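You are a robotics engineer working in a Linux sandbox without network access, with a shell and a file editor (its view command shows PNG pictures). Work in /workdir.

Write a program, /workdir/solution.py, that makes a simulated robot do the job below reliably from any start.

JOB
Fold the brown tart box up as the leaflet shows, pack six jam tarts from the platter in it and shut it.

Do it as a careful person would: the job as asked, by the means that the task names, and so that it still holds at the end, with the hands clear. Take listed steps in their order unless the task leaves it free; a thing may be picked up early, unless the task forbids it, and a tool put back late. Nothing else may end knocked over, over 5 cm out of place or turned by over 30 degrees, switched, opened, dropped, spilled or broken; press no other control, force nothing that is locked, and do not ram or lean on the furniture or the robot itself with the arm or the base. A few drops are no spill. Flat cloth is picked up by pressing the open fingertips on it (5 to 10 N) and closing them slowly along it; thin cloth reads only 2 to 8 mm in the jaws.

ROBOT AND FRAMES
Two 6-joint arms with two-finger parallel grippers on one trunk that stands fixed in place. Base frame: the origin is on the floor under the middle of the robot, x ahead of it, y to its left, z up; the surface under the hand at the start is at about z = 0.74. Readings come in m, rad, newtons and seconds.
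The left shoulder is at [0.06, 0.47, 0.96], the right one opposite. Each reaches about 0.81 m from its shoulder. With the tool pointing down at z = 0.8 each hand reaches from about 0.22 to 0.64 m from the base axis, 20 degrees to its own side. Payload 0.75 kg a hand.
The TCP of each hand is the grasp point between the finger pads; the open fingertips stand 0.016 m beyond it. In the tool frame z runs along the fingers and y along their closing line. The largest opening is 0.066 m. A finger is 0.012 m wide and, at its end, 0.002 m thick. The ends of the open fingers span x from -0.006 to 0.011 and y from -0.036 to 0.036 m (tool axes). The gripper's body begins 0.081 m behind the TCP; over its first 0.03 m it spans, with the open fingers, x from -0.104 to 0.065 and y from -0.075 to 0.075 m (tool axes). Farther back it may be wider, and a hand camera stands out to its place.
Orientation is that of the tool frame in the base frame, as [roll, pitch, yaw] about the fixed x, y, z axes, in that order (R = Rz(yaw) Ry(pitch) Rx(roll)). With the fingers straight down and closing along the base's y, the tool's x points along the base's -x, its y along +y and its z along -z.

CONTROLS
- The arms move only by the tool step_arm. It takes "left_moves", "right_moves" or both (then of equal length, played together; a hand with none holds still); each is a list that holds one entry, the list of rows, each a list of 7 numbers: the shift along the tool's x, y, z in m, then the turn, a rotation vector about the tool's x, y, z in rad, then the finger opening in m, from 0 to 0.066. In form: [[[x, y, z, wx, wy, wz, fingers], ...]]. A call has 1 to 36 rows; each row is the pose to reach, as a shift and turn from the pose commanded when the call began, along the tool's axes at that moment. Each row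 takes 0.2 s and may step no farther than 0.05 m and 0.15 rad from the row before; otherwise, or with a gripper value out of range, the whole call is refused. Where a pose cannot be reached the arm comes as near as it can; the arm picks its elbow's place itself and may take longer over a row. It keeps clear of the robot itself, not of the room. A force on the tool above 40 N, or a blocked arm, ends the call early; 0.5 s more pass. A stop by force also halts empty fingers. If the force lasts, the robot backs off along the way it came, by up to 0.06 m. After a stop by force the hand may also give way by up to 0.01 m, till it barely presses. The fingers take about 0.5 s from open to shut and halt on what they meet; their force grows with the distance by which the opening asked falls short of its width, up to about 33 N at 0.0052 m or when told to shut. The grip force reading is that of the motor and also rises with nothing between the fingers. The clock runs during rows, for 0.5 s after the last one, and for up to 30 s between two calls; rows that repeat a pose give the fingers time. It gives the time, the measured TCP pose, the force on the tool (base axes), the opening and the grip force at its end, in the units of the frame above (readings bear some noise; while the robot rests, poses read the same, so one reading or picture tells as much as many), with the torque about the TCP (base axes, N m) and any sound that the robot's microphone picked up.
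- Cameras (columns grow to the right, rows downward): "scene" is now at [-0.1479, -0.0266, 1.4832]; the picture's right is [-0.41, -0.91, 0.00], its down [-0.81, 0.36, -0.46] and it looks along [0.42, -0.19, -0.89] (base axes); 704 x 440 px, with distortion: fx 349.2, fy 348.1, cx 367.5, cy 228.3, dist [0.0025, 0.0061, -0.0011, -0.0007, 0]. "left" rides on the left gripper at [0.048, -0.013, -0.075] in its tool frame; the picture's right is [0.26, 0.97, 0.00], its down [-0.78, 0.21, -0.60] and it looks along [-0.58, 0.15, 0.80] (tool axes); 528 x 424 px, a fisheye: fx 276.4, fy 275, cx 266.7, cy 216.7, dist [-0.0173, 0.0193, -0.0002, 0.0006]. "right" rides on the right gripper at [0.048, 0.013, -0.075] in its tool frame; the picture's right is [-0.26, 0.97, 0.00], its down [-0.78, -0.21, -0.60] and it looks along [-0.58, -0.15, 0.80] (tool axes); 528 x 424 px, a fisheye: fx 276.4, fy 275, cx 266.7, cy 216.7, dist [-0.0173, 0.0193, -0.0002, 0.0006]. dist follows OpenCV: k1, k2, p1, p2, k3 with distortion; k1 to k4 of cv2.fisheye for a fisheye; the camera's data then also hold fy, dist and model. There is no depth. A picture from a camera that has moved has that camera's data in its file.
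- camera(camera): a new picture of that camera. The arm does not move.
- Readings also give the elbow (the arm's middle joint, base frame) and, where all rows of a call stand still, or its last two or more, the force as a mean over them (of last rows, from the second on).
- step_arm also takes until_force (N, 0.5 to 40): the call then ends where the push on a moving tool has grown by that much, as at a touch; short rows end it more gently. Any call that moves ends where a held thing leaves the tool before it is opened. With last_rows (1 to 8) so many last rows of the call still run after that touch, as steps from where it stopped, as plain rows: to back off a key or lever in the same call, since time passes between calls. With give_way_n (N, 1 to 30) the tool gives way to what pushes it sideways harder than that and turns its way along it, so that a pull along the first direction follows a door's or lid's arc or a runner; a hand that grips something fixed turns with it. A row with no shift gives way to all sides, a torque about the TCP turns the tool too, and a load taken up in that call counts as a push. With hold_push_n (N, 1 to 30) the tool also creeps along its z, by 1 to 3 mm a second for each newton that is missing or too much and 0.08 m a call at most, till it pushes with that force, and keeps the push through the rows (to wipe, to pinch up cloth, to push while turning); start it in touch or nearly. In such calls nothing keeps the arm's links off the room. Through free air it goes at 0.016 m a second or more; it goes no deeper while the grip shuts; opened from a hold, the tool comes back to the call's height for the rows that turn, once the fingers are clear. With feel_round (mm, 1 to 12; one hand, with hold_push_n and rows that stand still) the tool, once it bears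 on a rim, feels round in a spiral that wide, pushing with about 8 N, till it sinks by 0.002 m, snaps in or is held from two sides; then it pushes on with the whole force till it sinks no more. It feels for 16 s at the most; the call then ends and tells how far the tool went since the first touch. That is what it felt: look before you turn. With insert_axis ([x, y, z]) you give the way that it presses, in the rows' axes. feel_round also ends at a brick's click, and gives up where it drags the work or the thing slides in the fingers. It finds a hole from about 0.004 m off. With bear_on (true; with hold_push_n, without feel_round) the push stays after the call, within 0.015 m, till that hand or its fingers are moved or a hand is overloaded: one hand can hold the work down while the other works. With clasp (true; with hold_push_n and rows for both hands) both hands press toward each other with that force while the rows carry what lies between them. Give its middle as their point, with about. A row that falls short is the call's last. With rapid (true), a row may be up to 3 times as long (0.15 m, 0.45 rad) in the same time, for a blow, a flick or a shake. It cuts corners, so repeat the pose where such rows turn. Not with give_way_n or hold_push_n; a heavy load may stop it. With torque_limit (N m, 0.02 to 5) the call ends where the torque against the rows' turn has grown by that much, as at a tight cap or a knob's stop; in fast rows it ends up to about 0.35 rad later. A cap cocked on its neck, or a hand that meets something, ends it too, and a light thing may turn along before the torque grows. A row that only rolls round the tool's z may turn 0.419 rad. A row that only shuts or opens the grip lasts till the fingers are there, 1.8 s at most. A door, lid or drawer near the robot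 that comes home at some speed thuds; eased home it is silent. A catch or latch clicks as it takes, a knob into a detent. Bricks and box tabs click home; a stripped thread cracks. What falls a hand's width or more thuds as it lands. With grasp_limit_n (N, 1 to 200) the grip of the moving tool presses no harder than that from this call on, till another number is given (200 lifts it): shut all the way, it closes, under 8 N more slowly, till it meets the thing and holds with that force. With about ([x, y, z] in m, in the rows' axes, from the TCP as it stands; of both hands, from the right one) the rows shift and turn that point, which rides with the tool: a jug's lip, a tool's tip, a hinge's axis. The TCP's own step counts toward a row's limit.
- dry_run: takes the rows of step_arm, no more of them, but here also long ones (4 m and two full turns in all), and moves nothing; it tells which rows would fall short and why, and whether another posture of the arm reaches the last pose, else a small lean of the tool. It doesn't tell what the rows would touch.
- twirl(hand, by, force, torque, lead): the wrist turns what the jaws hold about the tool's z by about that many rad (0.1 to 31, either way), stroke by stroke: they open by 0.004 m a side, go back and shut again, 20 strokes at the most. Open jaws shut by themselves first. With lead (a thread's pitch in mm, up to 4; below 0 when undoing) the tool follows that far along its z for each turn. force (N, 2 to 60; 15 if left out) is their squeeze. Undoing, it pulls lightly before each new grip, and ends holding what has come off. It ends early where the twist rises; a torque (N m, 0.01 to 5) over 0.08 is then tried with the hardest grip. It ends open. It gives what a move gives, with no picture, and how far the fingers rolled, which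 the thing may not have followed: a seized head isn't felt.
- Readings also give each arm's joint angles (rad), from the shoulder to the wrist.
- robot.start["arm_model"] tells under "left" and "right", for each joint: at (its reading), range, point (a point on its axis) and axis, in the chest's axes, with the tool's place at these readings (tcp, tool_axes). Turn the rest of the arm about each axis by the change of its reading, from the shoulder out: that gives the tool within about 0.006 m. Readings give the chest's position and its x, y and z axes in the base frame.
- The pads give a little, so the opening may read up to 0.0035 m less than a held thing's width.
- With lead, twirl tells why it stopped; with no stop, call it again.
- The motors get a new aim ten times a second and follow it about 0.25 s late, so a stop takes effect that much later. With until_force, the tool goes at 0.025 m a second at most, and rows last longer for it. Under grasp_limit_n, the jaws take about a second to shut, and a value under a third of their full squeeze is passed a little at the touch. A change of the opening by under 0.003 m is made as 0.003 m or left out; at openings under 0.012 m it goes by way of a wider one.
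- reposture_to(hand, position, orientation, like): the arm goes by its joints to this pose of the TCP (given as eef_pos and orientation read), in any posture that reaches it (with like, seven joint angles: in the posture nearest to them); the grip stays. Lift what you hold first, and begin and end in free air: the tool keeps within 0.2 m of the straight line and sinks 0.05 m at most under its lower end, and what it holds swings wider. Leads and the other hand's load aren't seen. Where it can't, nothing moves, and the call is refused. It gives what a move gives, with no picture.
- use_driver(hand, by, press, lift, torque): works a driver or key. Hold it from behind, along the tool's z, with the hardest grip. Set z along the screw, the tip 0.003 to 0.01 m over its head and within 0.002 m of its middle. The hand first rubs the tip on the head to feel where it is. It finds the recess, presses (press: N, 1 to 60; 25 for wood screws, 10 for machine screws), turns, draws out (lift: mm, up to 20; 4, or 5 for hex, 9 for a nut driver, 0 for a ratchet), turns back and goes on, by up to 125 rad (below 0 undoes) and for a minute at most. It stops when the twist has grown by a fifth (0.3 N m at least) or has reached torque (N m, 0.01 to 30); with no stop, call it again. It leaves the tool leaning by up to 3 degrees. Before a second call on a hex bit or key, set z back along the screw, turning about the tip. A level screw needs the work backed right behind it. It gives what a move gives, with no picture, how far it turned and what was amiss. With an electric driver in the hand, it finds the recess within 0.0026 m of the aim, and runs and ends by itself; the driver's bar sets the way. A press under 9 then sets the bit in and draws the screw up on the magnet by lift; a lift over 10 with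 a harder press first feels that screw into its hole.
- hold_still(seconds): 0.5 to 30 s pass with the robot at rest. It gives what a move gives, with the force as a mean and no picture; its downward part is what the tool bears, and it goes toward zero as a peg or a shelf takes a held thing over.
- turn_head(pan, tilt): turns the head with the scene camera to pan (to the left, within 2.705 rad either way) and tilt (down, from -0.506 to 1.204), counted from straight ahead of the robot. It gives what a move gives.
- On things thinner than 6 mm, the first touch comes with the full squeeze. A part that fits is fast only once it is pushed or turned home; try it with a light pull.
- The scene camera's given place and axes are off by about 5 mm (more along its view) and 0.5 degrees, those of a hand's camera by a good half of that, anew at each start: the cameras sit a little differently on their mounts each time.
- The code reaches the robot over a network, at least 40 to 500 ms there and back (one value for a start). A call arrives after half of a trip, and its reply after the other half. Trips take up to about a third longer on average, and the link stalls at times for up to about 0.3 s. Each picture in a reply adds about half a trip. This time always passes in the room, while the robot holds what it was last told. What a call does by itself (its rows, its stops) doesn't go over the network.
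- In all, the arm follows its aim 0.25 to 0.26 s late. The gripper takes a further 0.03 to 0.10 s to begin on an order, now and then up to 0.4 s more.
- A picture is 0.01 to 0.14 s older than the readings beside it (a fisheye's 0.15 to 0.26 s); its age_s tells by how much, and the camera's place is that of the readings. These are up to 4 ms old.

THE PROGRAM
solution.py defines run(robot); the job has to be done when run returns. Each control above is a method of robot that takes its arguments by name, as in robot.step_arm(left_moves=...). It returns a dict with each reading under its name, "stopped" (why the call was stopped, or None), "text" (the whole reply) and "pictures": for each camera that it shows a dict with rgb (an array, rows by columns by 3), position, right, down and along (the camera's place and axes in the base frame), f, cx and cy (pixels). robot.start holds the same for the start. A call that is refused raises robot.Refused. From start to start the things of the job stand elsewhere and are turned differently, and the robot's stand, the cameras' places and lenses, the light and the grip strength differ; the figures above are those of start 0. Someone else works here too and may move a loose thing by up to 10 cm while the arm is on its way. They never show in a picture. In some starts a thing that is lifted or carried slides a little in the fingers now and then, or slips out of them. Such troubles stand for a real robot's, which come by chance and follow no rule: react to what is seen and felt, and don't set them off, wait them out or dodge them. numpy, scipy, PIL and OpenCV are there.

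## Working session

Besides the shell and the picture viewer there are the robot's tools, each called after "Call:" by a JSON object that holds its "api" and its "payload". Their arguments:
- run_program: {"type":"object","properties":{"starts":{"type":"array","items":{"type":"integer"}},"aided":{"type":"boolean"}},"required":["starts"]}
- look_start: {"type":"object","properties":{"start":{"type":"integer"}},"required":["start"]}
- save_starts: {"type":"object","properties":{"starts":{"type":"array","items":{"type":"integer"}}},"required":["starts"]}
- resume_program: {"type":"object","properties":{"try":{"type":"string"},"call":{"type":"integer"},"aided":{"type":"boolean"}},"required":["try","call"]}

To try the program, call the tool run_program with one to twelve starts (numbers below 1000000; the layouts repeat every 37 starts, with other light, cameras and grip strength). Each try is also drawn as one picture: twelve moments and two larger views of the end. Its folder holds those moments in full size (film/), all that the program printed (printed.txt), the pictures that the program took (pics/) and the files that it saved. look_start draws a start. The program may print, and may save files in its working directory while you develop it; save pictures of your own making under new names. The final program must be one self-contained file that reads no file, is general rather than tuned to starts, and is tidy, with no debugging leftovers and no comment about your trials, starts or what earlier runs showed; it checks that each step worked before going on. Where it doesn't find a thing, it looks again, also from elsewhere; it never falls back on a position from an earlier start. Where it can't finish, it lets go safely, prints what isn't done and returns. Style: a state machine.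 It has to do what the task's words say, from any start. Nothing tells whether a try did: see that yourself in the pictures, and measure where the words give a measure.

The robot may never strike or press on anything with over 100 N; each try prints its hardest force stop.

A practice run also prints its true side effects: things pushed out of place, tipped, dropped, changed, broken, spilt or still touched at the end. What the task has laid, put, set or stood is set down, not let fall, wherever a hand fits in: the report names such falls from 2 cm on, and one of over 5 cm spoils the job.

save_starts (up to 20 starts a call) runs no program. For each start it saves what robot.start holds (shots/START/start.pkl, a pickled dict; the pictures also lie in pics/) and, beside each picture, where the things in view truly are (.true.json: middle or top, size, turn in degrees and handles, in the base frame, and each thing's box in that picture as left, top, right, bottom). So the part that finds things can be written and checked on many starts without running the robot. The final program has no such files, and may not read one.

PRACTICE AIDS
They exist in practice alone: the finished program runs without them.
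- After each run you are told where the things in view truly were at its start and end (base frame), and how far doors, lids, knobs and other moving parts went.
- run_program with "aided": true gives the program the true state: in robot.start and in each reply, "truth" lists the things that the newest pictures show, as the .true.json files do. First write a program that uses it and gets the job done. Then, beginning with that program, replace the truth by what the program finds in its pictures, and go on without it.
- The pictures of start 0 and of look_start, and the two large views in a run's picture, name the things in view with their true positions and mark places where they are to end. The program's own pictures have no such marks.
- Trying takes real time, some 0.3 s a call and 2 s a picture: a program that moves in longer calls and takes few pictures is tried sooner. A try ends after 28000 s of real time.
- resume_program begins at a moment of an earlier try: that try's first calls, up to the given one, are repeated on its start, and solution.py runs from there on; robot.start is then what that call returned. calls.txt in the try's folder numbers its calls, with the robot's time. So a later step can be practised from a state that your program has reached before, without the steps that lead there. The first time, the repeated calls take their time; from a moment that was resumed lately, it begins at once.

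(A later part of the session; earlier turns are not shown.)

```bash
cd /workdir; wc -l src/*.py; cat src/k_tray.py
```

```text
   122 src/a_geometry.py
   131 src/b_box.py
   110 src/c_pictures.py
    86 src/d_things.py
   326 src/e_estimate.py
   221 src/f_motion.py
   114 src/g_room.py
   240 src/h_holds.py
   160 src/i_scene.py
   213 src/j_placing.py
   272 src/k_tray.py
   183 src/l_front.py
   195 src/m_lid.py
   179 src/n_tarts.py
   289 src/o_machine.py
  2841 total
# ---------------------------------------------------------------- the side walls and their ears

def ear_name(s, end):
    return f"{SIDES[s]} {'front' if end > 0 else 'back'} ear"


def pinch_seam(s, end, kind):
    """Where a flat flap is pinched up: an ear, the side wall by that ear's edge, or by its own edge."""
    ear, inset = (56.1, 5.5) if end > 0 else (51.4, 8)
    return {"ear": (Seam(s * 114, end * EAR_Y, end * EY, ear), inset),
            "lever": (Seam(s * SIDE_X, end * 106, s * EX, 41.6), 12),
            "wall": (Seam(s * SIDE_X, end * 70, s * EX, 43.5), 12)}[kind]


def pinch_reach(s, end, kind):
    seam, inset = pinch_seam(s, end, kind)
    return Reach("right", [seam.hold(-inset, z, lean, min(66, seam.length + inset + 5))
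                           for z, lean in ((70, 0), (3.5, -3), (3.5, 20), (3.5, 40))])


def pinch_up(scene, s, end, kind):
    """One fingertip pins the card inside a crease; the other pad takes the flap's edge and rolls it up."""
    (seam, inset), fold = pinch_seam(s, end, kind), ear_name(s, end) if kind == "ear" else SIDES[s] + " side"
    squeeze, most = (5 if kind == "ear" else 10), (40 if kind == "wall" else 38)

    def pinned(lean, width, grip=None, push=PIN, z=3.5):
        return seam.hold(-inset, z, lean, min(66, width), grip=grip, push=push)

    work = Work(scene, pinch_reach(s, end, kind))
    work.approach(pinned(0, seam.length + inset + 5, push=0, z=70))
    angle = scene.angles[fold]
    span = inset + seam.length * cosd(angle) + 1.5 * sind(angle)
    lean = -1.8 / (span + 5) / DEG
    work.arrive(pinned(lean, span + 5, push=0, z=7))
    scene.expect({ear_name(s, end): (scene.angles[ear_name(s, end)], 5), fold: (angle + 13, 9)})
    work.do([pinned(lean, span + 5, push=0, z=4)] + [pinned(lean, span + 5)] * 3
            + [pinned(lean, span, span - 8)] * 6, squeeze, rest=0)
    held = work.width
    kept = work.do([pinned(a, held - max(a, 0) * 0.08, held - 11) for a in steps(lean, 24, 3.5)], squeeze, rest=0)
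    held, lean = work.width, 24
    if kept:
        kept = work.do([pinned(a, held - (a - 24) * 0.15, held - 12) for a in steps(24, most, 4)], 5)
        held, lean = work.width, most
    if kept:
        inset = (seam.origin - work.fingertip(-1)) @ seam.out
        work.do([pinned(a, held, held - 9, 0.7 * PIN) for a in steps(most, most - 20, 6)], 5, rest=0)
        lean = most - 20
    work.do([pinned(lean, held + 3, push=PIN / 2), pinned(lean, held + 6, push=0, z=6),
             pinned(lean, held + 12, push=0, z=15), pinned(lean, held + 12, push=0, z=65)], 5, rest=2)
    scene.look("right", 6 * MM)


def wall_seam(s, end):
    return Seam(s * SIDE_X, end * EAR_Y, s * EX, 43.5)


def crease_reach(s, end):
    seam = wall_seam(s, end)
    return Reach("right", [seam.hold(-3, 70, 0, 52), seam.hold(-3, 5, 0, 52), seam.on_flap(115, 20),
                           seam.on_flap(137, 15)])


def crease_side(scene, s, end, most=137):
    """Clamps a raised side wall across its ear's hinge and folds it far over, so that it stays up."""
    seam, fold = wall_seam(s, end), SIDES[s] + " side"
    work = Work(scene, crease_reach(s, end))
    work.approach(seam.hold(-3, 70, 0, 52))
    angle = scene.angles[fold]
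    wide, radius = seam.length * cosd(angle) + 14, max(seam.length * (1 - sind(angle)), 14)
    work.arrive(seam.hold(-3, 5.5, 0, wide))
    scene.expect({fold: (angle + 10, 12), ear_name(s, end): (10, 8)})
    work.do([seam.hold(-3 + 1.5 * t, 5.5 + (radius - 5.5) * t * t, 0, wide + (3 - wide) * t,
                       grip=max(0, wide - (3 + wide) * t)) for t in steps(0, 1, 1 / 8)], rest=2)
    if 0.8 < work.width < 7:
        radius = work.fingertip()[2] - 8.5
        scene.expect({fold: (72, 6)})
        work.do([seam.on_flap(a, radius) for a in [*steps(90, most - 6, 5), most - 6, *steps(most - 6, most, 2)]])
        work.do([seam.on_flap(a, radius + 5) for a in steps(most, 82, 6.5)], rest=0)
    work.let_go(26, 60)
    scene.look("right", 8 * MM)


# The sweeping fingertip's way round a corner, inward of the side wall and beyond its end, and the hand's lean.
SWEEP = ((-24, 7, 4), (-17, 16, 4), (-9, 23, 4), (0, 27, 4), (9, 27, 4), (17, 23, 5), (24, 16, 5), (29, 8, 6),
         (32, 0, 7), (34, -7, 8), (35, -13, 9), (35, -18, 10), (34, -22, 11))
SWEEP_BACK = ((33, -10, 9), (31, 4, 7), (29, 18, 6), (27, 30, 5))


def corner_hold(s, end, inward, beyond, lean, z=3.5, push=PIN):
    """One fingertip pins the floor near a corner; the other stands as from a pair of compasses."""
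    span = np.array([-s * (inward - 30), end * (beyond + 30), 0.0])
    seam = Seam(s * (SIDE_X - 30), end * (EAR_Y - 30), unit(span))
    return seam.hold(0, z, lean, min(66, np.linalg.norm(span)), push=push)


def sweep_reach(s, end):
    return Reach("right", [corner_hold(s, end, *SWEEP[0], z=80)] + [corner_hold(s, end, *key) for key in SWEEP[::3]])


def sweep_ear(scene, s, end):
    """Sweeps an ear round its hinge into the box."""
    work = Work(scene, sweep_reach(s, end))
    work.approach(corner_hold(s, end, *SWEEP[0], z=80, push=0))
    work.arrive(corner_hold(s, end, *SWEEP[0], z=8, push=0))
    scene.expect({ear_name(s, end): (62, 12), SIDES[s] + " side": (scene.angles[SIDES[s] + " side"], 3)})
    work.do([corner_hold(s, end, *SWEEP[0], z=4, push=0)]
            + [corner_hold(s, end, *key) for key in SWEEP[:1] + SWEEP + SWEEP[-1:] * 3 + SWEEP_BACK], rest=0)
    work.do([corner_hold(s, end, *SWEEP_BACK[-1], z=z, push=push) for z, push in ((3.5, PIN / 2), (6, 0), (80, 0))],
            rest=2)
    scene.look("right", 5 * MM)


def pin_reach(lean, bearing):
    """The left fingertips on the flat front wall, leaning toward their shoulder."""
    way = np.r_[heading(bearing), 0]
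    pin = Hold((0, 125, 3.5), -(cosd(lean) * EZ + sind(lean) * way), cross(way, EZ), 10, push=PIN)
    return Reach("left", [pin.drawn_back(80), pin])


PIN_FRONT = Choice(pin_reach, list(itertools.product((18, 26, 34, 42), (120, 100, 140))))


def hold_box_down(scene, reach):
    """Has the left hand press on the box, and keep pressing while the right one works."""
    if scene.steady and scene.steady[1] == scene.rig.stops and scene.steady[0].arm.force[2] > 8:
        return
    scene.let_box_go()
    if clearance("left", [scene.rig.arms["left"].true_joints], OPEN, [TABLE], scene.other_arm("left"))[0] < 0.05 \
            or not reach.posture(scene.frame, scene.obstacles, scene.other_arm("left"), gap=0.03):
        scene.park("right")
    work, hold = Work(scene, reach), reach.holds[-1]
    work.approach(reach.holds[0])
    work.arrive(hold.moved(7 * EZ).but(push=0))
    work.do([hold.moved(2 * EZ).but(push=0), hold.but(push=hold.push / 2), hold, hold])
    scene.steady = (work, scene.rig.stops)
    if abs(work.fingertip()[2] - hold.middle[2]) > 6:
        raise Trouble("the left hand doesn't bear on the box")


def vee_hold(s, ear, extra=0):
    """The fingers astride a back corner, one on the side wall and one on the ear."""
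    side, name = SIDES[s] + " side", ear_name(s, -1)
    poses = panel_poses((np.zeros(3), np.eye(3)), {side: 88, name: ear})
    a, b, apex = (poses[panel][1] / MM + poses[panel][0] @ (s * (SIDE_X + 26), y - EAR_Y, -1.5)
                  for panel, y in ((side, 34), (name, -34), (side, 0)))
    up = poses[side][0] @ (s * EX)
    across = cross(up, unit(b - a))
    return Hold((a + b) / 2 + 10 * across * np.sign(across @ (apex - a)), -up, b - a,
                min(66, np.linalg.norm(b - a) + extra))


def vee_entry(s, side, ear):
    return vee_hold(s, ear, 6).moved((s * (43.5 * cosd(side) + 7), -8, 0))


def squeeze_reach(s):
    first = vee_entry(s, 71, 63)
    return Reach("right", [first.drawn_back(55), first] + [vee_hold(s, ear) for ear in (66, 120, 165)])


def squeeze_ear(scene, s, most):
    """Squeezes a back ear against its side wall, so that it stays square and the back wall can pass it."""
    side, name = SIDES[s] + " side", ear_name(s, -1)
    work = Work(scene, squeeze_reach(s))
    work.approach(vee_entry(s, scene.angles[side], scene.angles[name]).drawn_back(55))
    ear = scene.angles[name]
    first = vee_entry(s, scene.angles[side], ear)
    work.arrive(first)
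    scene.expect({name: (87, 8), side: (scene.angles[side], 4)})
    work.do([first.moved(-s * 10 * EX)] + [vee_hold(s, a, -2) for a in steps(ear, 115, 5)]
            + [vee_hold(s, a, np.interp(a, (140, most), (-2, 0))) for a in steps(115, most, 5)], rest=2)
    work.do([vee_hold(s, a) for a in steps(most, 85, 8)] + [first, first.drawn_back(55)], rest=2)
    scene.look("right", 3 * MM)


def side_reaches(s, end):
    return [pinch_reach(s, end, kind) for kind in ("ear", "lever", "wall")] + [crease_reach(s, end)]


EAR_REACHES = [PIN_FRONT] + [squeeze_reach(s) for s in SIDES] + [sweep_reach(s, end) for s in SIDES for end in (1, -1)]

# ---------------------------------------------------------------- breaking the long creases

def tipped_forward(s, lean, angle):
    """The box tipped by a side wall.  It slides forward meanwhile, as the table's drag helps to turn it."""
    hold = side_hold(s, 76, 82, lean, 17, push=np.interp(angle, (0, 35, 55), (0, 4, 15)))
    return hold.swung((0, FRONT_Y, 1.5), -EX, angle)


def front_crease_reach(s, lean):
    first = tipped_forward(s, lean, 0).opened(28)
    return Reach("right", [first.drawn_back(50), first] + [tipped_forward(s, lean, a).moved(8 * EY) for a in (31, 62)])


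FRONT_CREASE = Choice(front_crease_reach, ((-1, -14), (-1, -9), (-1, -20), (1, -25), (1, -35), (1, -45)))


def break_front_crease(scene, most=62):
    """Tips the box over its front crease by a side wall, so that the front wall stands off the table."""
    (s, lean), reach = FRONT_CREASE.pick(scene)
    work, side = Work(scene, reach), SIDES[s] + " side"
    work.approach(reach.holds[0])
    work.arrive(reach.holds[1])
    work.take_card(tipped_forward(s, lean, 0))
    scene.expect({"front": (22, 9), side: (scene.angles[side], 3)})
    work.carry([tipped_forward(s, lean, a).moved(min(a / 4, 10) * EY) for a in steps(0, most, 5)]
               + [tipped_forward(s, lean, a).moved(10 * EY) for a in [most, most, *steps(most, 0, 6)]], rest=0)
    work.let_go(28, 50)
    scene.look("right", 10 * MM)


def curl_holds(front, most=118, out=20):
    """From astride the raised front flap: clamping its inner wall and folding that over on the table."""
    seam, slant = Seam(-30, FRONT_Y, EY), front + out
    crease, down, up = seam.point(0, 1.5) + 49.8 * seam.toward(front), seam.point(49.8, 1.5), seam.point(46, 14)
    wide, radius = 37.3 * cosd(slant) + 5 * sind(slant) + 9, 39.3 - 37.3 * sind(slant)
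    along, closing = -seam.toward(90 - out), seam.toward(-out)
    start = crease + 4 * seam.toward(front) + 3.5 * seam.toward(front + 90)
    end = crease - radius * along - 1.5 * closing
    clamp = [Hold(start + (end - start) * t * t, along, closing, wide + (3 - wide) * t, -1,
                  grip=max(0, wide - (3 + wide) * t)) for t in np.linspace(0, 1, 8)]
    fold = ([seam.on_flap(90 - out + (10 + out) * t, radius, crease + (down - crease) * t, push=12 * t)
             for t in steps(0, 1, 1 / 6)]
            + [seam.on_flap(a, radius, down, push=12) for a in [100, 100, *steps(100, most, 5), most, most]])
    back = [seam.on_flap(most + (105 - most) * t, radius, down + (up - down) * t * t) for t in steps(0, 1, 1 / 6)]
    return clamp, fold, back


def curl_reach():
    clamp, fold, _ = curl_holds(24)
    return Reach("right", [clamp[0].drawn_back(50), clamp[0], fold[3], fold[-1]])


def curl_inner_wall(scene):
    work = Work(scene, curl_reach())
    work.approach(curl_holds(scene.angles["front"])[0][0].drawn_back(50))
    clamp, fold, back = curl_holds(scene.angles["front"])
    work.arrive(clamp[0])
    scene.expect({"front": (15, 5), "top": (1, 2), "inner": (50, 14)})
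    work.do(clamp[1:], rest=2)
    if 0.8 < work.width < 7:
        work.do(fold + back, rest=0)
    work.let_go(22, 65)
    scene.look("right", 8 * MM)


def tipped_back(ear, angle, side=80):
    hold = on_panel("near front ear", {"near side": side, "near front ear": ear}, (-SIDE_X - 18, EAR_Y + 30, 0),
                    (cosd(12), -sind(12), 0), push=np.interp(angle, (68, 82), (0, 16)))
    return hold.swung((0, BACK_Y, 1.5), EX, angle).moved(np.interp(angle, (0, 15, 65, 80), (0, 2, 2, 0)) * EZ)


def back_crease_reach():
    first = tipped_back(63, 0, 71).opened(24)
    return Reach("right", [first.drawn_back(70), first, tipped_back(63, 46), tipped_back(63, 92)])


def break_back_crease(scene, most=92):
    """Tips the tray up over its back crease by a front ear, so that the lid stands off the table."""
    def first():
        return tipped_back(scene.angles["near front ear"], 0, scene.angles["near side"])

    work = Work(scene, back_crease_reach())
    work.approach(first().opened(24).drawn_back(70))
    ear = scene.angles["near front ear"]
    work.do([first().opened(24)], rest=0)
    work.take_card(first())
    scene.expect({"back": (24, 9), "lid": (-1, 4), "near front ear": (ear, 4),
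                  "near side": (scene.angles["near side"], 4)})
    work.carry([tipped_back(ear, a) for a in [*steps(0, most, 5), most, most, *steps(most, 0, 6)]])
    work.let_go()
    scene.look("right", 8 * MM)
```

```bash
cd /workdir; cat src/f_motion.py src/o_machine.py
```

```text
# ---------------------------------------------------------------- moving the arms

OPEN = 0.066
TIP = 0.016                                 # the fingertips beyond the TCP
SAG = np.array([0, 0.145, 0.13, 0.65, 0.5, 0]) * DEG            # per N m of weight
GIVE = np.array([0.6, 0.145, 0.13, 0.65, 0.5, 2.5]) * DEG       # per N m of load
PLAY = np.array([0.3, 0.22, 0.28, 0.13, 0.12, 0.28]) * DEG      # half the dead band of friction
PLAY_BY_LOAD = np.array([0, 0.065, 0.05, 0, 0, 0]) * DEG
MOST_ROWS = 36


class Trouble(Exception):
    """A step didn't work."""


class Slip(Trouble):
    """Fingertips slid off what they pressed on."""


def follow(hand, q, poses):
    """The joints for poses in a row, from a posture on; None where one is out of reach."""
    result = []
    for position, axes in poses:
        q = inverse(hand, position, axes, q)
        if joint_margin(q) < 0:
            return None
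        result.append(q)
    return result


def line(start, end, step=0.03, turn=0.1):
    """Poses along a straight line between two poses, without the first."""
    (p0, r0), (p1, r1) = start, end
    spin = rotvec(r0.T @ r1)
    count = max(1, int(np.ceil(max(np.linalg.norm(p1 - p0) / step, np.linalg.norm(spin) / turn) - 1e-6)))
    return [(p0 + (p1 - p0) * k / count, r0 @ rot(spin * k / count)) for k in range(1, count + 1)]


def swing(hand, start, end):
    """Joints along a straight line between two postures, without the first."""
    poses = [forward(hand, start + (end - start) * t) for t in np.linspace(0, 1, 13)]
    pace = max(max(np.linalg.norm(b[0] - a[0]) / 0.042, np.linalg.norm(rotvec(a[1].T @ b[1])) / 0.13)
               for a, b in zip(poses, poses[1:]))
    count = max(1, int(np.ceil(max(12 * pace, abs(end - start).max() / 0.2))))
    return [start + (end - start) * k / count for k in range(1, count + 1)]


class Arm:
    """What is known of one arm: readings, the pose it aims at, and the command that gets it there."""

    def __init__(self, hand, estimate, reply):
        self.hand, self.estimate = hand, estimate
        self.read(reply)
        self.grip = OPEN
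        self.slack = np.zeros(6)        # where the joints stand in their dead bands
        self.bias = np.zeros(6)         # what the model of sag and friction misses here
        self.aim = self.joints.copy()
        self.command = self.joints - SAG * gravity_torque(hand, self.joints)

    def read(self, reply):
        hand = self.hand
        self.tool_reading = (np.array(reply[hand + "_eef_pos"]),
                             Rotation.from_euler("xyz", reply[hand + "_orientation"]).as_matrix())
        rough = np.delete(reply[hand + "_joint angles"], 2)
        fine = inverse(hand, *self.tool_reading, rough)
        self.joints = fine if abs(fine - rough).max() < 0.005 else rough
        self.force = np.array(reply.get(hand + "_mean force", reply[hand + "_ft_force"]))
        self.torque = np.array(reply[hand + "_torque"])
        self.width = reply[hand + "_grip_width"]
        self.squeeze = reply[hand + "_gripper_force"]

    @property
    def true_joints(self):
        return self.estimate.true_joints(self.hand, self.joints)

    @property
    def pose(self):
        """Where the TCP truly is."""
        return forward(self.hand, self.true_joints)

    @property
    def aimed_joints(self):
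        return self.estimate.true_joints(self.hand, self.aim)

    @property
    def aimed_pose(self):
        return forward(self.hand, self.aimed_joints)

    def restart(self):
        """After a stop the robot takes the place it has got to as its command."""
        self.aim, self.slack = self.joints.copy(), np.zeros(6)
        self.command = self.joints - SAG * gravity_torque(self.hand, self.joints) + self.bias

    def commands(self, path):
        """Commands, with sag and friction made up for, for a list of (true joints, opening, push)."""
        result, last = [], self.command
        for q, grip, push in path:
            aim = self.estimate.reading_for(self.hand, q)
            load = gravity_torque(self.hand, aim)
            band = PLAY + PLAY_BY_LOAD * abs(load)
            if np.isscalar(push) and push:
                self.slack *= 0.7
            else:
                self.slack = np.clip(self.slack + 8 * (aim - self.aim), -band, band)
            self.bias *= np.exp(-abs(aim - self.aim).max() / 0.8)
            self.aim, self.grip = aim, self.grip if grip is None else float(np.clip(grip, 0, OPEN))
            tcp, tool, points, joint_axes = chain(self.hand, q)
            effort = cross(joint_axes, tcp + TIP * tool[:, 2] - points) @ (-push * EZ if np.isscalar(push) else push)
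            command = aim - SAG * load + GIVE * effort + self.slack + self.bias
            (p0, r0), (p1, r1) = forward(self.hand, last), forward(self.hand, command)
            count = int(max(np.linalg.norm(p1 - p0) / 0.046, np.linalg.norm(rotvec(r0.T @ r1)) / 0.14)) + 1
            result += [(last + (command - last) * k / count, self.grip) for k in range(1, count + 1)]
            last = command
        return result

    def correct(self):
        """Learns from how far the joints are off their aims; only for an arm that touches nothing."""
        error = self.aim - self.joints
        band = PLAY + PLAY_BY_LOAD * abs(gravity_torque(self.hand, self.aim))
        off = abs(error) > np.array([0.05, 0.05, 0.07, 0.15, 0.12, 0.25]) * DEG
        onward = self.slack * np.sign(error) > 0.8 * band
        self.bias = np.clip(self.bias + off * error * np.where(onward, 1.0, 0.5), -1.5 * DEG, 1.5 * DEG)
        self.slack = np.where(off, np.sign(error) * band, self.slack)

    def rows(self, commands):
        position, axes = forward(self.hand, self.command)
        result = []
        for q, grip in commands:
            p, r = forward(self.hand, q)
            result.append([*map(float, axes.T @ (p - position)), *map(float, rotvec(axes.T @ r)), grip])
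        self.command = commands[-1][0]
        return [result]


class Rig:
    """The robot: both arms, the cameras and the estimate that they feed."""

    def __init__(self, robot):
        self.robot = robot
        self.estimate = Estimate()
        self.arms = {hand: Arm(hand, self.estimate, robot.start) for hand in HANDS}
        self.heard = ""
        self.stops = 0
        table, card = bench_palette(Picture("scene", robot.start["pictures"]["scene"]))
        tables = {camera: bench_palette(Picture(camera, data))[0] for camera, data in robot.start["pictures"].items()}
        self.palettes = {camera: (own, own + card - table) for camera, own in tables.items()}

    def take(self, reply):
        for arm in self.arms.values():
            arm.read(reply)
        self.heard += reply["text"]
        return reply

    def play(self, paths, rest=0, **options):
        """Plays paths of one or both hands together.  Returns why the robot stopped, if it did."""
        paths = {hand: self.arms[hand].commands(path + path[-1:] * rest) for hand, path in paths.items()}
        length = max(len(path) for path in paths.values())
        paths = {hand: path + path[-1:] * (length - len(path)) for hand, path in paths.items()}
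        first = 0
        while first < length:
            count = self.rows_that_fit(paths, first, length)
            moves = {hand + "_moves": self.arms[hand].rows(path[first:first + count])
                     for hand, path in paths.items()}
            reply = self.take(self.robot.step_arm(**moves, **options))
            if reply["stopped"] or "out of reach" in reply["text"]:
                self.stops += 1
                for hand in HANDS if reply["stopped"] else paths:
                    self.arms[hand].restart()
                return reply["stopped"] or "out of reach"
            first += count
        return None

    @staticmethod
    def rows_that_fit(paths, first, length):
        count = min(MOST_ROWS, length - first)
        for hand, path in paths.items():
            start = forward(hand, path[first][0])[1]
            for k in range(count):
                if np.linalg.norm(rotvec(start.T @ forward(hand, path[first + k][0])[1])) > 2.5:
                    count = k
                    break
        return count

    def settle(self, hand, within=0.8 * MM, tries=4):
        """Brings a free hand to its aim."""
        arm = self.arms[hand]
        for _ in range(tries):
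            if np.linalg.norm(arm.pose[0] - arm.aimed_pose[0]) < within:
                return
            arm.correct()
            if self.play({hand: [(arm.aimed_joints, None, 0)]}, rest=1):
                return

    def reposture(self, hand, q):
        """Goes to a posture by the joints, which also makes the command known exactly."""
        arm = self.arms[hand]
        arm.bias[:] = 0
        command = arm.commands([(q, None, 0)])[-1][0]
        position, axes = forward(hand, command)
        self.take(self.robot.reposture_to(
            hand=hand, position=position.tolist(), like=np.insert(command, 2, 0).tolist(),
            orientation=Rotation.from_matrix(axes).as_euler("xyz").tolist()))
        arm.command = command

    def picture(self, camera):
        data = self.robot.camera(camera=camera)["pictures"][camera]
        if camera == "scene":
            picture = Picture(camera, data)
        else:
            arm = self.arms[camera]
            picture = Picture(camera, data, arm.joints, arm.tool_reading)
        picture.sort_colours(self.palettes[camera])
        self.estimate.place_camera(picture)
        return picture

    def turn_head(self, toward):
        """Turns the scene camera to a spot on the table."""
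        pan = float(np.arctan2(toward[1], toward[0] + 0.15))
        tilt = float(np.arctan2(0.74, np.hypot(toward[1], toward[0] + 0.15)))
        self.take(self.robot.turn_head(pan=pan, tilt=min(tilt, 1.2)))

# ---------------------------------------------------------------- the job, as a state machine
# Each state looks at how far the job has got, does one piece of work and names the state that comes next.

CORNERS = ((-1, -1), (1, -1), (-1, 1), (1, 1))          # a side wall, and the end from which it is raised
ONE_SIDE = {corner: Stage(side_reaches(*corner)) for corner in CORNERS}
OTHER_SIDE = {corner: Stage(side_reaches(*corner) + EAR_REACHES, (0.425, -0.21, -6), 0.06) for corner in CORNERS}
EARS = Stage(EAR_REACHES, (0.425, -0.21, -6), 0.08)
CREASES = Stage([FRONT_CREASE, curl_reach()], (0.425, -0.275, -3), 0.025)
FRONT = Stage(front_reaches() + [back_crease_reach()], (0.41, -0.19, -10), 0.012, lid_rises=True)
LID = Stage(LID_REACHES, (0.405, -0.155, 0), 0.025, lid_rises=True)
PACK = Stage(pack_reaches(), (0.385, -0.14, -3), 0.035, lid_rises=True)


def survey(scene):
    """Finds the flat blank, the platter and the leaflet."""
    for hand in HANDS:
        scene.rig.reposture(hand, PARK[hand])
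    blank = (0, None, None)
    for gaze in GAZES:
        scene.rig.turn_head(gaze)
        picture = scene.rig.picture("scene")
        scene.see_things(picture)
        blank = max(blank, find_blank(picture), key=lambda found: found[0])
        if blank[0] > 0.55 and scene.platter:
            scene.rig.turn_head(GAZES[0])
            scene.estimate.put_box((*blank[1], blank[2]), 12 * MM)
            scene.look()
            scene.bench_from = np.minimum(scene.bench_from, box_points(scene.estimate.poses()).min(0)[:2] - 0.035)
            return learn_right_arm
    raise Trouble("the blank or the platter can't be found")


def next_corner(scene):
    """The corner at which work on a side wall has been begun, or else the one that is best to reach; its stage."""
    def way(corner):
        place = stages[corner].choose(scene, ONE_SIDE[corner].reaches)
        return 1.0 if place is None else apart(place, scene.estimate.place) + 0.2 * (corner[1] > 0)

    low = [s for s in SIDES if scene.angles[SIDES[s] + " side"] < 66]
    stages = {corner: (OTHER_SIDE if len(low) == 1 else ONE_SIDE)[corner] for corner in CORNERS if corner[0] in low}
    corner = next((corner for corner in stages if stages[corner] is scene.stage), None) or min(stages, key=way)
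    return corner, stages[corner]


def learn_right_arm(scene):
    """Looks at the blank with the right hand's camera: from wherever it reaches, then from close by."""
    way = scene.in_box_frame(shoulder("right")) * (1, 1, 0)
    views = [((0, -60, 0) + unit(way) * max(np.linalg.norm(way) - 440, back) + height * EZ, (0, -60, 0), turn)
             for back, height, turn in ((20, 290, 0), (90, 220, 40), (130, 250, -30))]
    used = calibrate(scene, "right", views)
    if used:
        scene.park("right")
        scene.see_things(scene.rig.picture("scene"))
        next_corner(scene)[1].make_room(scene)
    if used + calibrate(scene, "right", VIEWS["right"]) < 4:
        raise Trouble("the right hand's camera doesn't show the blank")
    return raise_sides


def raise_sides(scene):
    if all(scene.angles[SIDES[s] + " side"] >= 66 for s in SIDES):
        return fold_ears
    (s, end), stage = next_corner(scene)
    side, ear = scene.angles[SIDES[s] + " side"], scene.angles[ear_name(s, end)]
    if side < 29:
        kind = "wall" if side >= 9 else "lever" if ear >= 11 else "ear"
        stage.make_room(scene, pinch_reach(s, end, kind))
        pinch_up(scene, s, end, kind)
    else:
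        stage.make_room(scene, crease_reach(s, end))
        crease_side(scene, s, end)
    return raise_sides


def fold_ears(scene):
    for s, end in ((-1, -1), (-1, 1), (1, 1), (1, -1)):
        if scene.angles[ear_name(s, end)] < 54:
            EARS.make_room(scene, sweep_reach(s, end))
            sweep_ear(scene, s, end)
            return fold_ears
    return learn_left_arm


def learn_left_arm(scene):
    scene.park("right")
    scene.see_things(scene.rig.picture("scene"))
    EARS.make_room(scene, PIN_FRONT)
    scene.park("right")
    if calibrate(scene, "left", VIEWS["left"]) < 2:
        raise Trouble("the left hand's camera doesn't show the box")
    return square_back_ears


def square_back_ears(scene):
    for s in SIDES:
        ear = scene.angles[ear_name(s, -1)]
        if ear < 84:
            EARS.make_room(scene, squeeze_reach(s), PIN_FRONT)
            hold_box_down(scene, PIN_FRONT.pick(scene)[1])
            squeeze_ear(scene, s, 165 if ear < 76 else 170)
            return square_back_ears
    scene.park("left")
    return break_creases


def break_creases(scene):
    angles = scene.angles
    if angles["inner"] < 40 and angles["front"] < 13:
        CREASES.make_room(scene, FRONT_CREASE)
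        break_front_crease(scene)
    elif angles["inner"] < 40:
        CREASES.make_room(scene, curl_reach())
        curl_inner_wall(scene)
    elif angles["back"] < 15:
        FRONT.make_room(scene, back_crease_reach())
        break_back_crease(scene)
    else:
        return close_front
    return break_creases


def close_front(scene):
    FRONT.make_room(scene, *front_reaches())
    scene.clamp = roll_front_wall(scene)
    return latch_front


def latch_front(scene):
    if not latch_front_wall(scene, scene.clamp):
        raise Trouble("the front wall's tabs didn't click home")
    scene.expect({"front": (89, 12), "top": (85, 2), "inner": (94, 2), "far side": (89, 5), "near side": (89, 5)})
    scene.look("right", 4 * MM)
    return check_front


def review_front(scene):
    """Sees how the front wall stands after the hands have had to let go of it."""
    scene.park(*HANDS)
    scene.expect({"front": (66, 14), "top": (45, 20), "inner": (85, 14), "far side": (78, 7), "near side": (78, 7),
                  "far front ear": (75, 8), "near front ear": (75, 8)})
    scene.look()
    return check_front


def check_front(scene):
    """With the hands off it, the front wall stays upright only if its tabs are in their slots."""
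    if scene.angles["front"] < 80:
        return break_creases
    square = dict.fromkeys(("front", "far side", "near side", "far front ear", "near front ear"), (89.2, 0.5))
    scene.expect({**square, "top": (85, 2), "inner": (94, 2)})
    return fold_lid


def fold_lid(scene):
    angles = scene.angles
    raised = angles["back"] + angles["lid"] > 12
    flat = [s for s in SIDES if angles[SIDES[s] + " wing"] < 42]
    slanted = [s for s in SIDES if angles[SIDES[s] + " wing"] < 86]
    if not slanted and angles["flap"] > 40 and raised:
        return pack_tarts
    loose_flap = {"flap": (-12, 8)} if angles["flap"] < 20 else {}
    if flat and raised:
        holds, results = wing_twist(flat[0]), {SIDES[flat[0]] + " wing": (56, 12), "back": (angles["back"], 4),
                                               "lid": (-3, 3), **loose_flap}
    elif angles["flap"] <= 40 and raised:
        holds, results = flap_fold, {"flap": (51, 10), "back": (16, 6), "lid": (-2, 3)}
    elif slanted and not flat and angles["flap"] > 40:
        s = slanted[0]
        LID.make_room(scene, brace_reach(), hem_reach(s))
        hold_box_down(scene, brace_reach())
        hem_wing(scene, s, (171 if s > 0 else 175) + 4 * (angles[SIDES[s] + " wing"] > 75))
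        return fold_lid
    else:
        holds, results = lid_lift, {"back": (21, 7), "lid": (-2, 3), "far wing": (angles["far wing"], 3)}
    reach = held_reach(holds(angles))
    LID.make_room(scene, brace_reach(), reach)
    hold_box_down(scene, brace_reach())
    fold_by_grip(scene, holds, results)
    return fold_lid


def count_tarts(scene):
    find_all_tarts(scene)
    if len(scene.tarts) < 6:
        raise Trouble("not all six tarts can be found")
    return shut_lid if all(packed(scene, spot) for spot in scene.tarts) else place_tart


def pack_tarts(scene):
    scene.let_box_go()
    PACK.make_room(scene, *shut_reaches())
    return count_tarts


def place_tart(scene):
    if all(packed(scene, spot) for spot in scene.tarts):
        return count_tarts
    move_tart(scene, next_move(scene))
    return place_tart


def shut_lid(scene):
    PACK.make_room(scene, *shut_reaches(), brace_reach(CLEAR_OF_FLAP))
    hold_box_down(scene, brace_reach(CLEAR_OF_FLAP))
    left, right = swing_lid_over(scene)
    if not tuck_flap(left):
        raise Trouble("the flap doesn't go in")
    press_lid_home(left)
    right.do([backstop(15), backstop(15).drawn_back(100)], rest=2)
    return check_lid


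def check_lid(scene):
    """With the hands clear, sees whether the lid stays shut; if not, which step has to be done again."""
    scene.park(*HANDS)
    if lid_stands_open(scene):
        if scene.angles["lid"] > 10:
            scene.expect({"back": (49, 8), "lid": (49, 8), "flap": (40, 18)})
        scene.look(spread=10 * MM)
        square = all(scene.angles[SIDES[s] + " wing"] > 86 for s in SIDES)
        return count_tarts if square and scene.angles["flap"] > 35 else fold_lid
    scene.expect({"back": (88, 2), "lid": (87, 6), "flap": (90, 3)})
    scene.look(spread=8 * MM)
    work = Work(scene, lid_press_reach())
    work.approach(work.last)
    if scene.angles["back"] + scene.angles["lid"] > 174:
        scene.park("left")
        return None
    press_lid_again(work)
    return check_lid


# For each state: what isn't done if it fails, how often it may run, and the state to go on with after trouble.
STATES_OF_JOB = {
    survey: ("the things are not found", 2, survey),
    learn_right_arm: ("the box is not folded", 3, learn_right_arm),
    raise_sides: ("the side walls are not up", 26, raise_sides),
    fold_ears: ("the ears are not folded in", 14, fold_ears),
    learn_left_arm: ("the box is only partly folded", 3, learn_left_arm),
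    square_back_ears: ("the back ears are not square", 10, square_back_ears),
    break_creases: ("the front wall is not up", 14, break_creases),
    close_front: ("the front wall is not latched", 4, break_creases),
    latch_front: ("the front wall is not latched", 4, review_front),
    review_front: ("the front wall may not be latched", 5, review_front),
    check_front: ("the front wall may not be latched", 5, review_front),
    fold_lid: ("the lid's wings and flap are not folded", 18, fold_lid),
    pack_tarts: ("the tarts are not packed", 3, pack_tarts),
    count_tarts: ("the tarts are not all packed", 12, count_tarts),
    place_tart: ("the tarts are not all packed", 34, count_tarts),
    shut_lid: ("the lid is not shut", 4, check_lid),
    check_lid: ("the lid may not be quite shut", 7, check_lid),
}


class Job:
    def __init__(self, robot):
        self.scene, self.state = Scene(robot), survey
        self.runs = dict.fromkeys(STATES_OF_JOB, 0)

    def step(self):
        """Runs the present state; after trouble the hands let go and the box is looked at afresh."""
        undone, most, fallback = STATES_OF_JOB[self.state]
        self.runs[self.state] += 1
        if self.runs[self.state] > most:
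            print(f"Giving up: {undone}, and nothing after that is done.")
            self.state = None
            return self.attempt(self.scene.withdraw, lambda: self.scene.park(*HANDS))
        try:
            self.state = self.state(self.scene)
        except (Trouble, self.scene.rig.robot.Refused) as trouble:
            print(f"Trying again, as {trouble}.")
            self.state = fallback
            self.attempt(self.scene.withdraw)
            if fallback is not survey:
                self.scene.estimate.doubt_folds()
                self.attempt(lambda: self.scene.look(spread=10 * MM))

    def attempt(self, *actions):
        for action in actions:
            try:
                action()
            except (Trouble, self.scene.rig.robot.Refused) as trouble:
                print(f"Going on, though {trouble}.")


def run(robot):
    job = Job(robot)
    while job.state:
        job.step()
```

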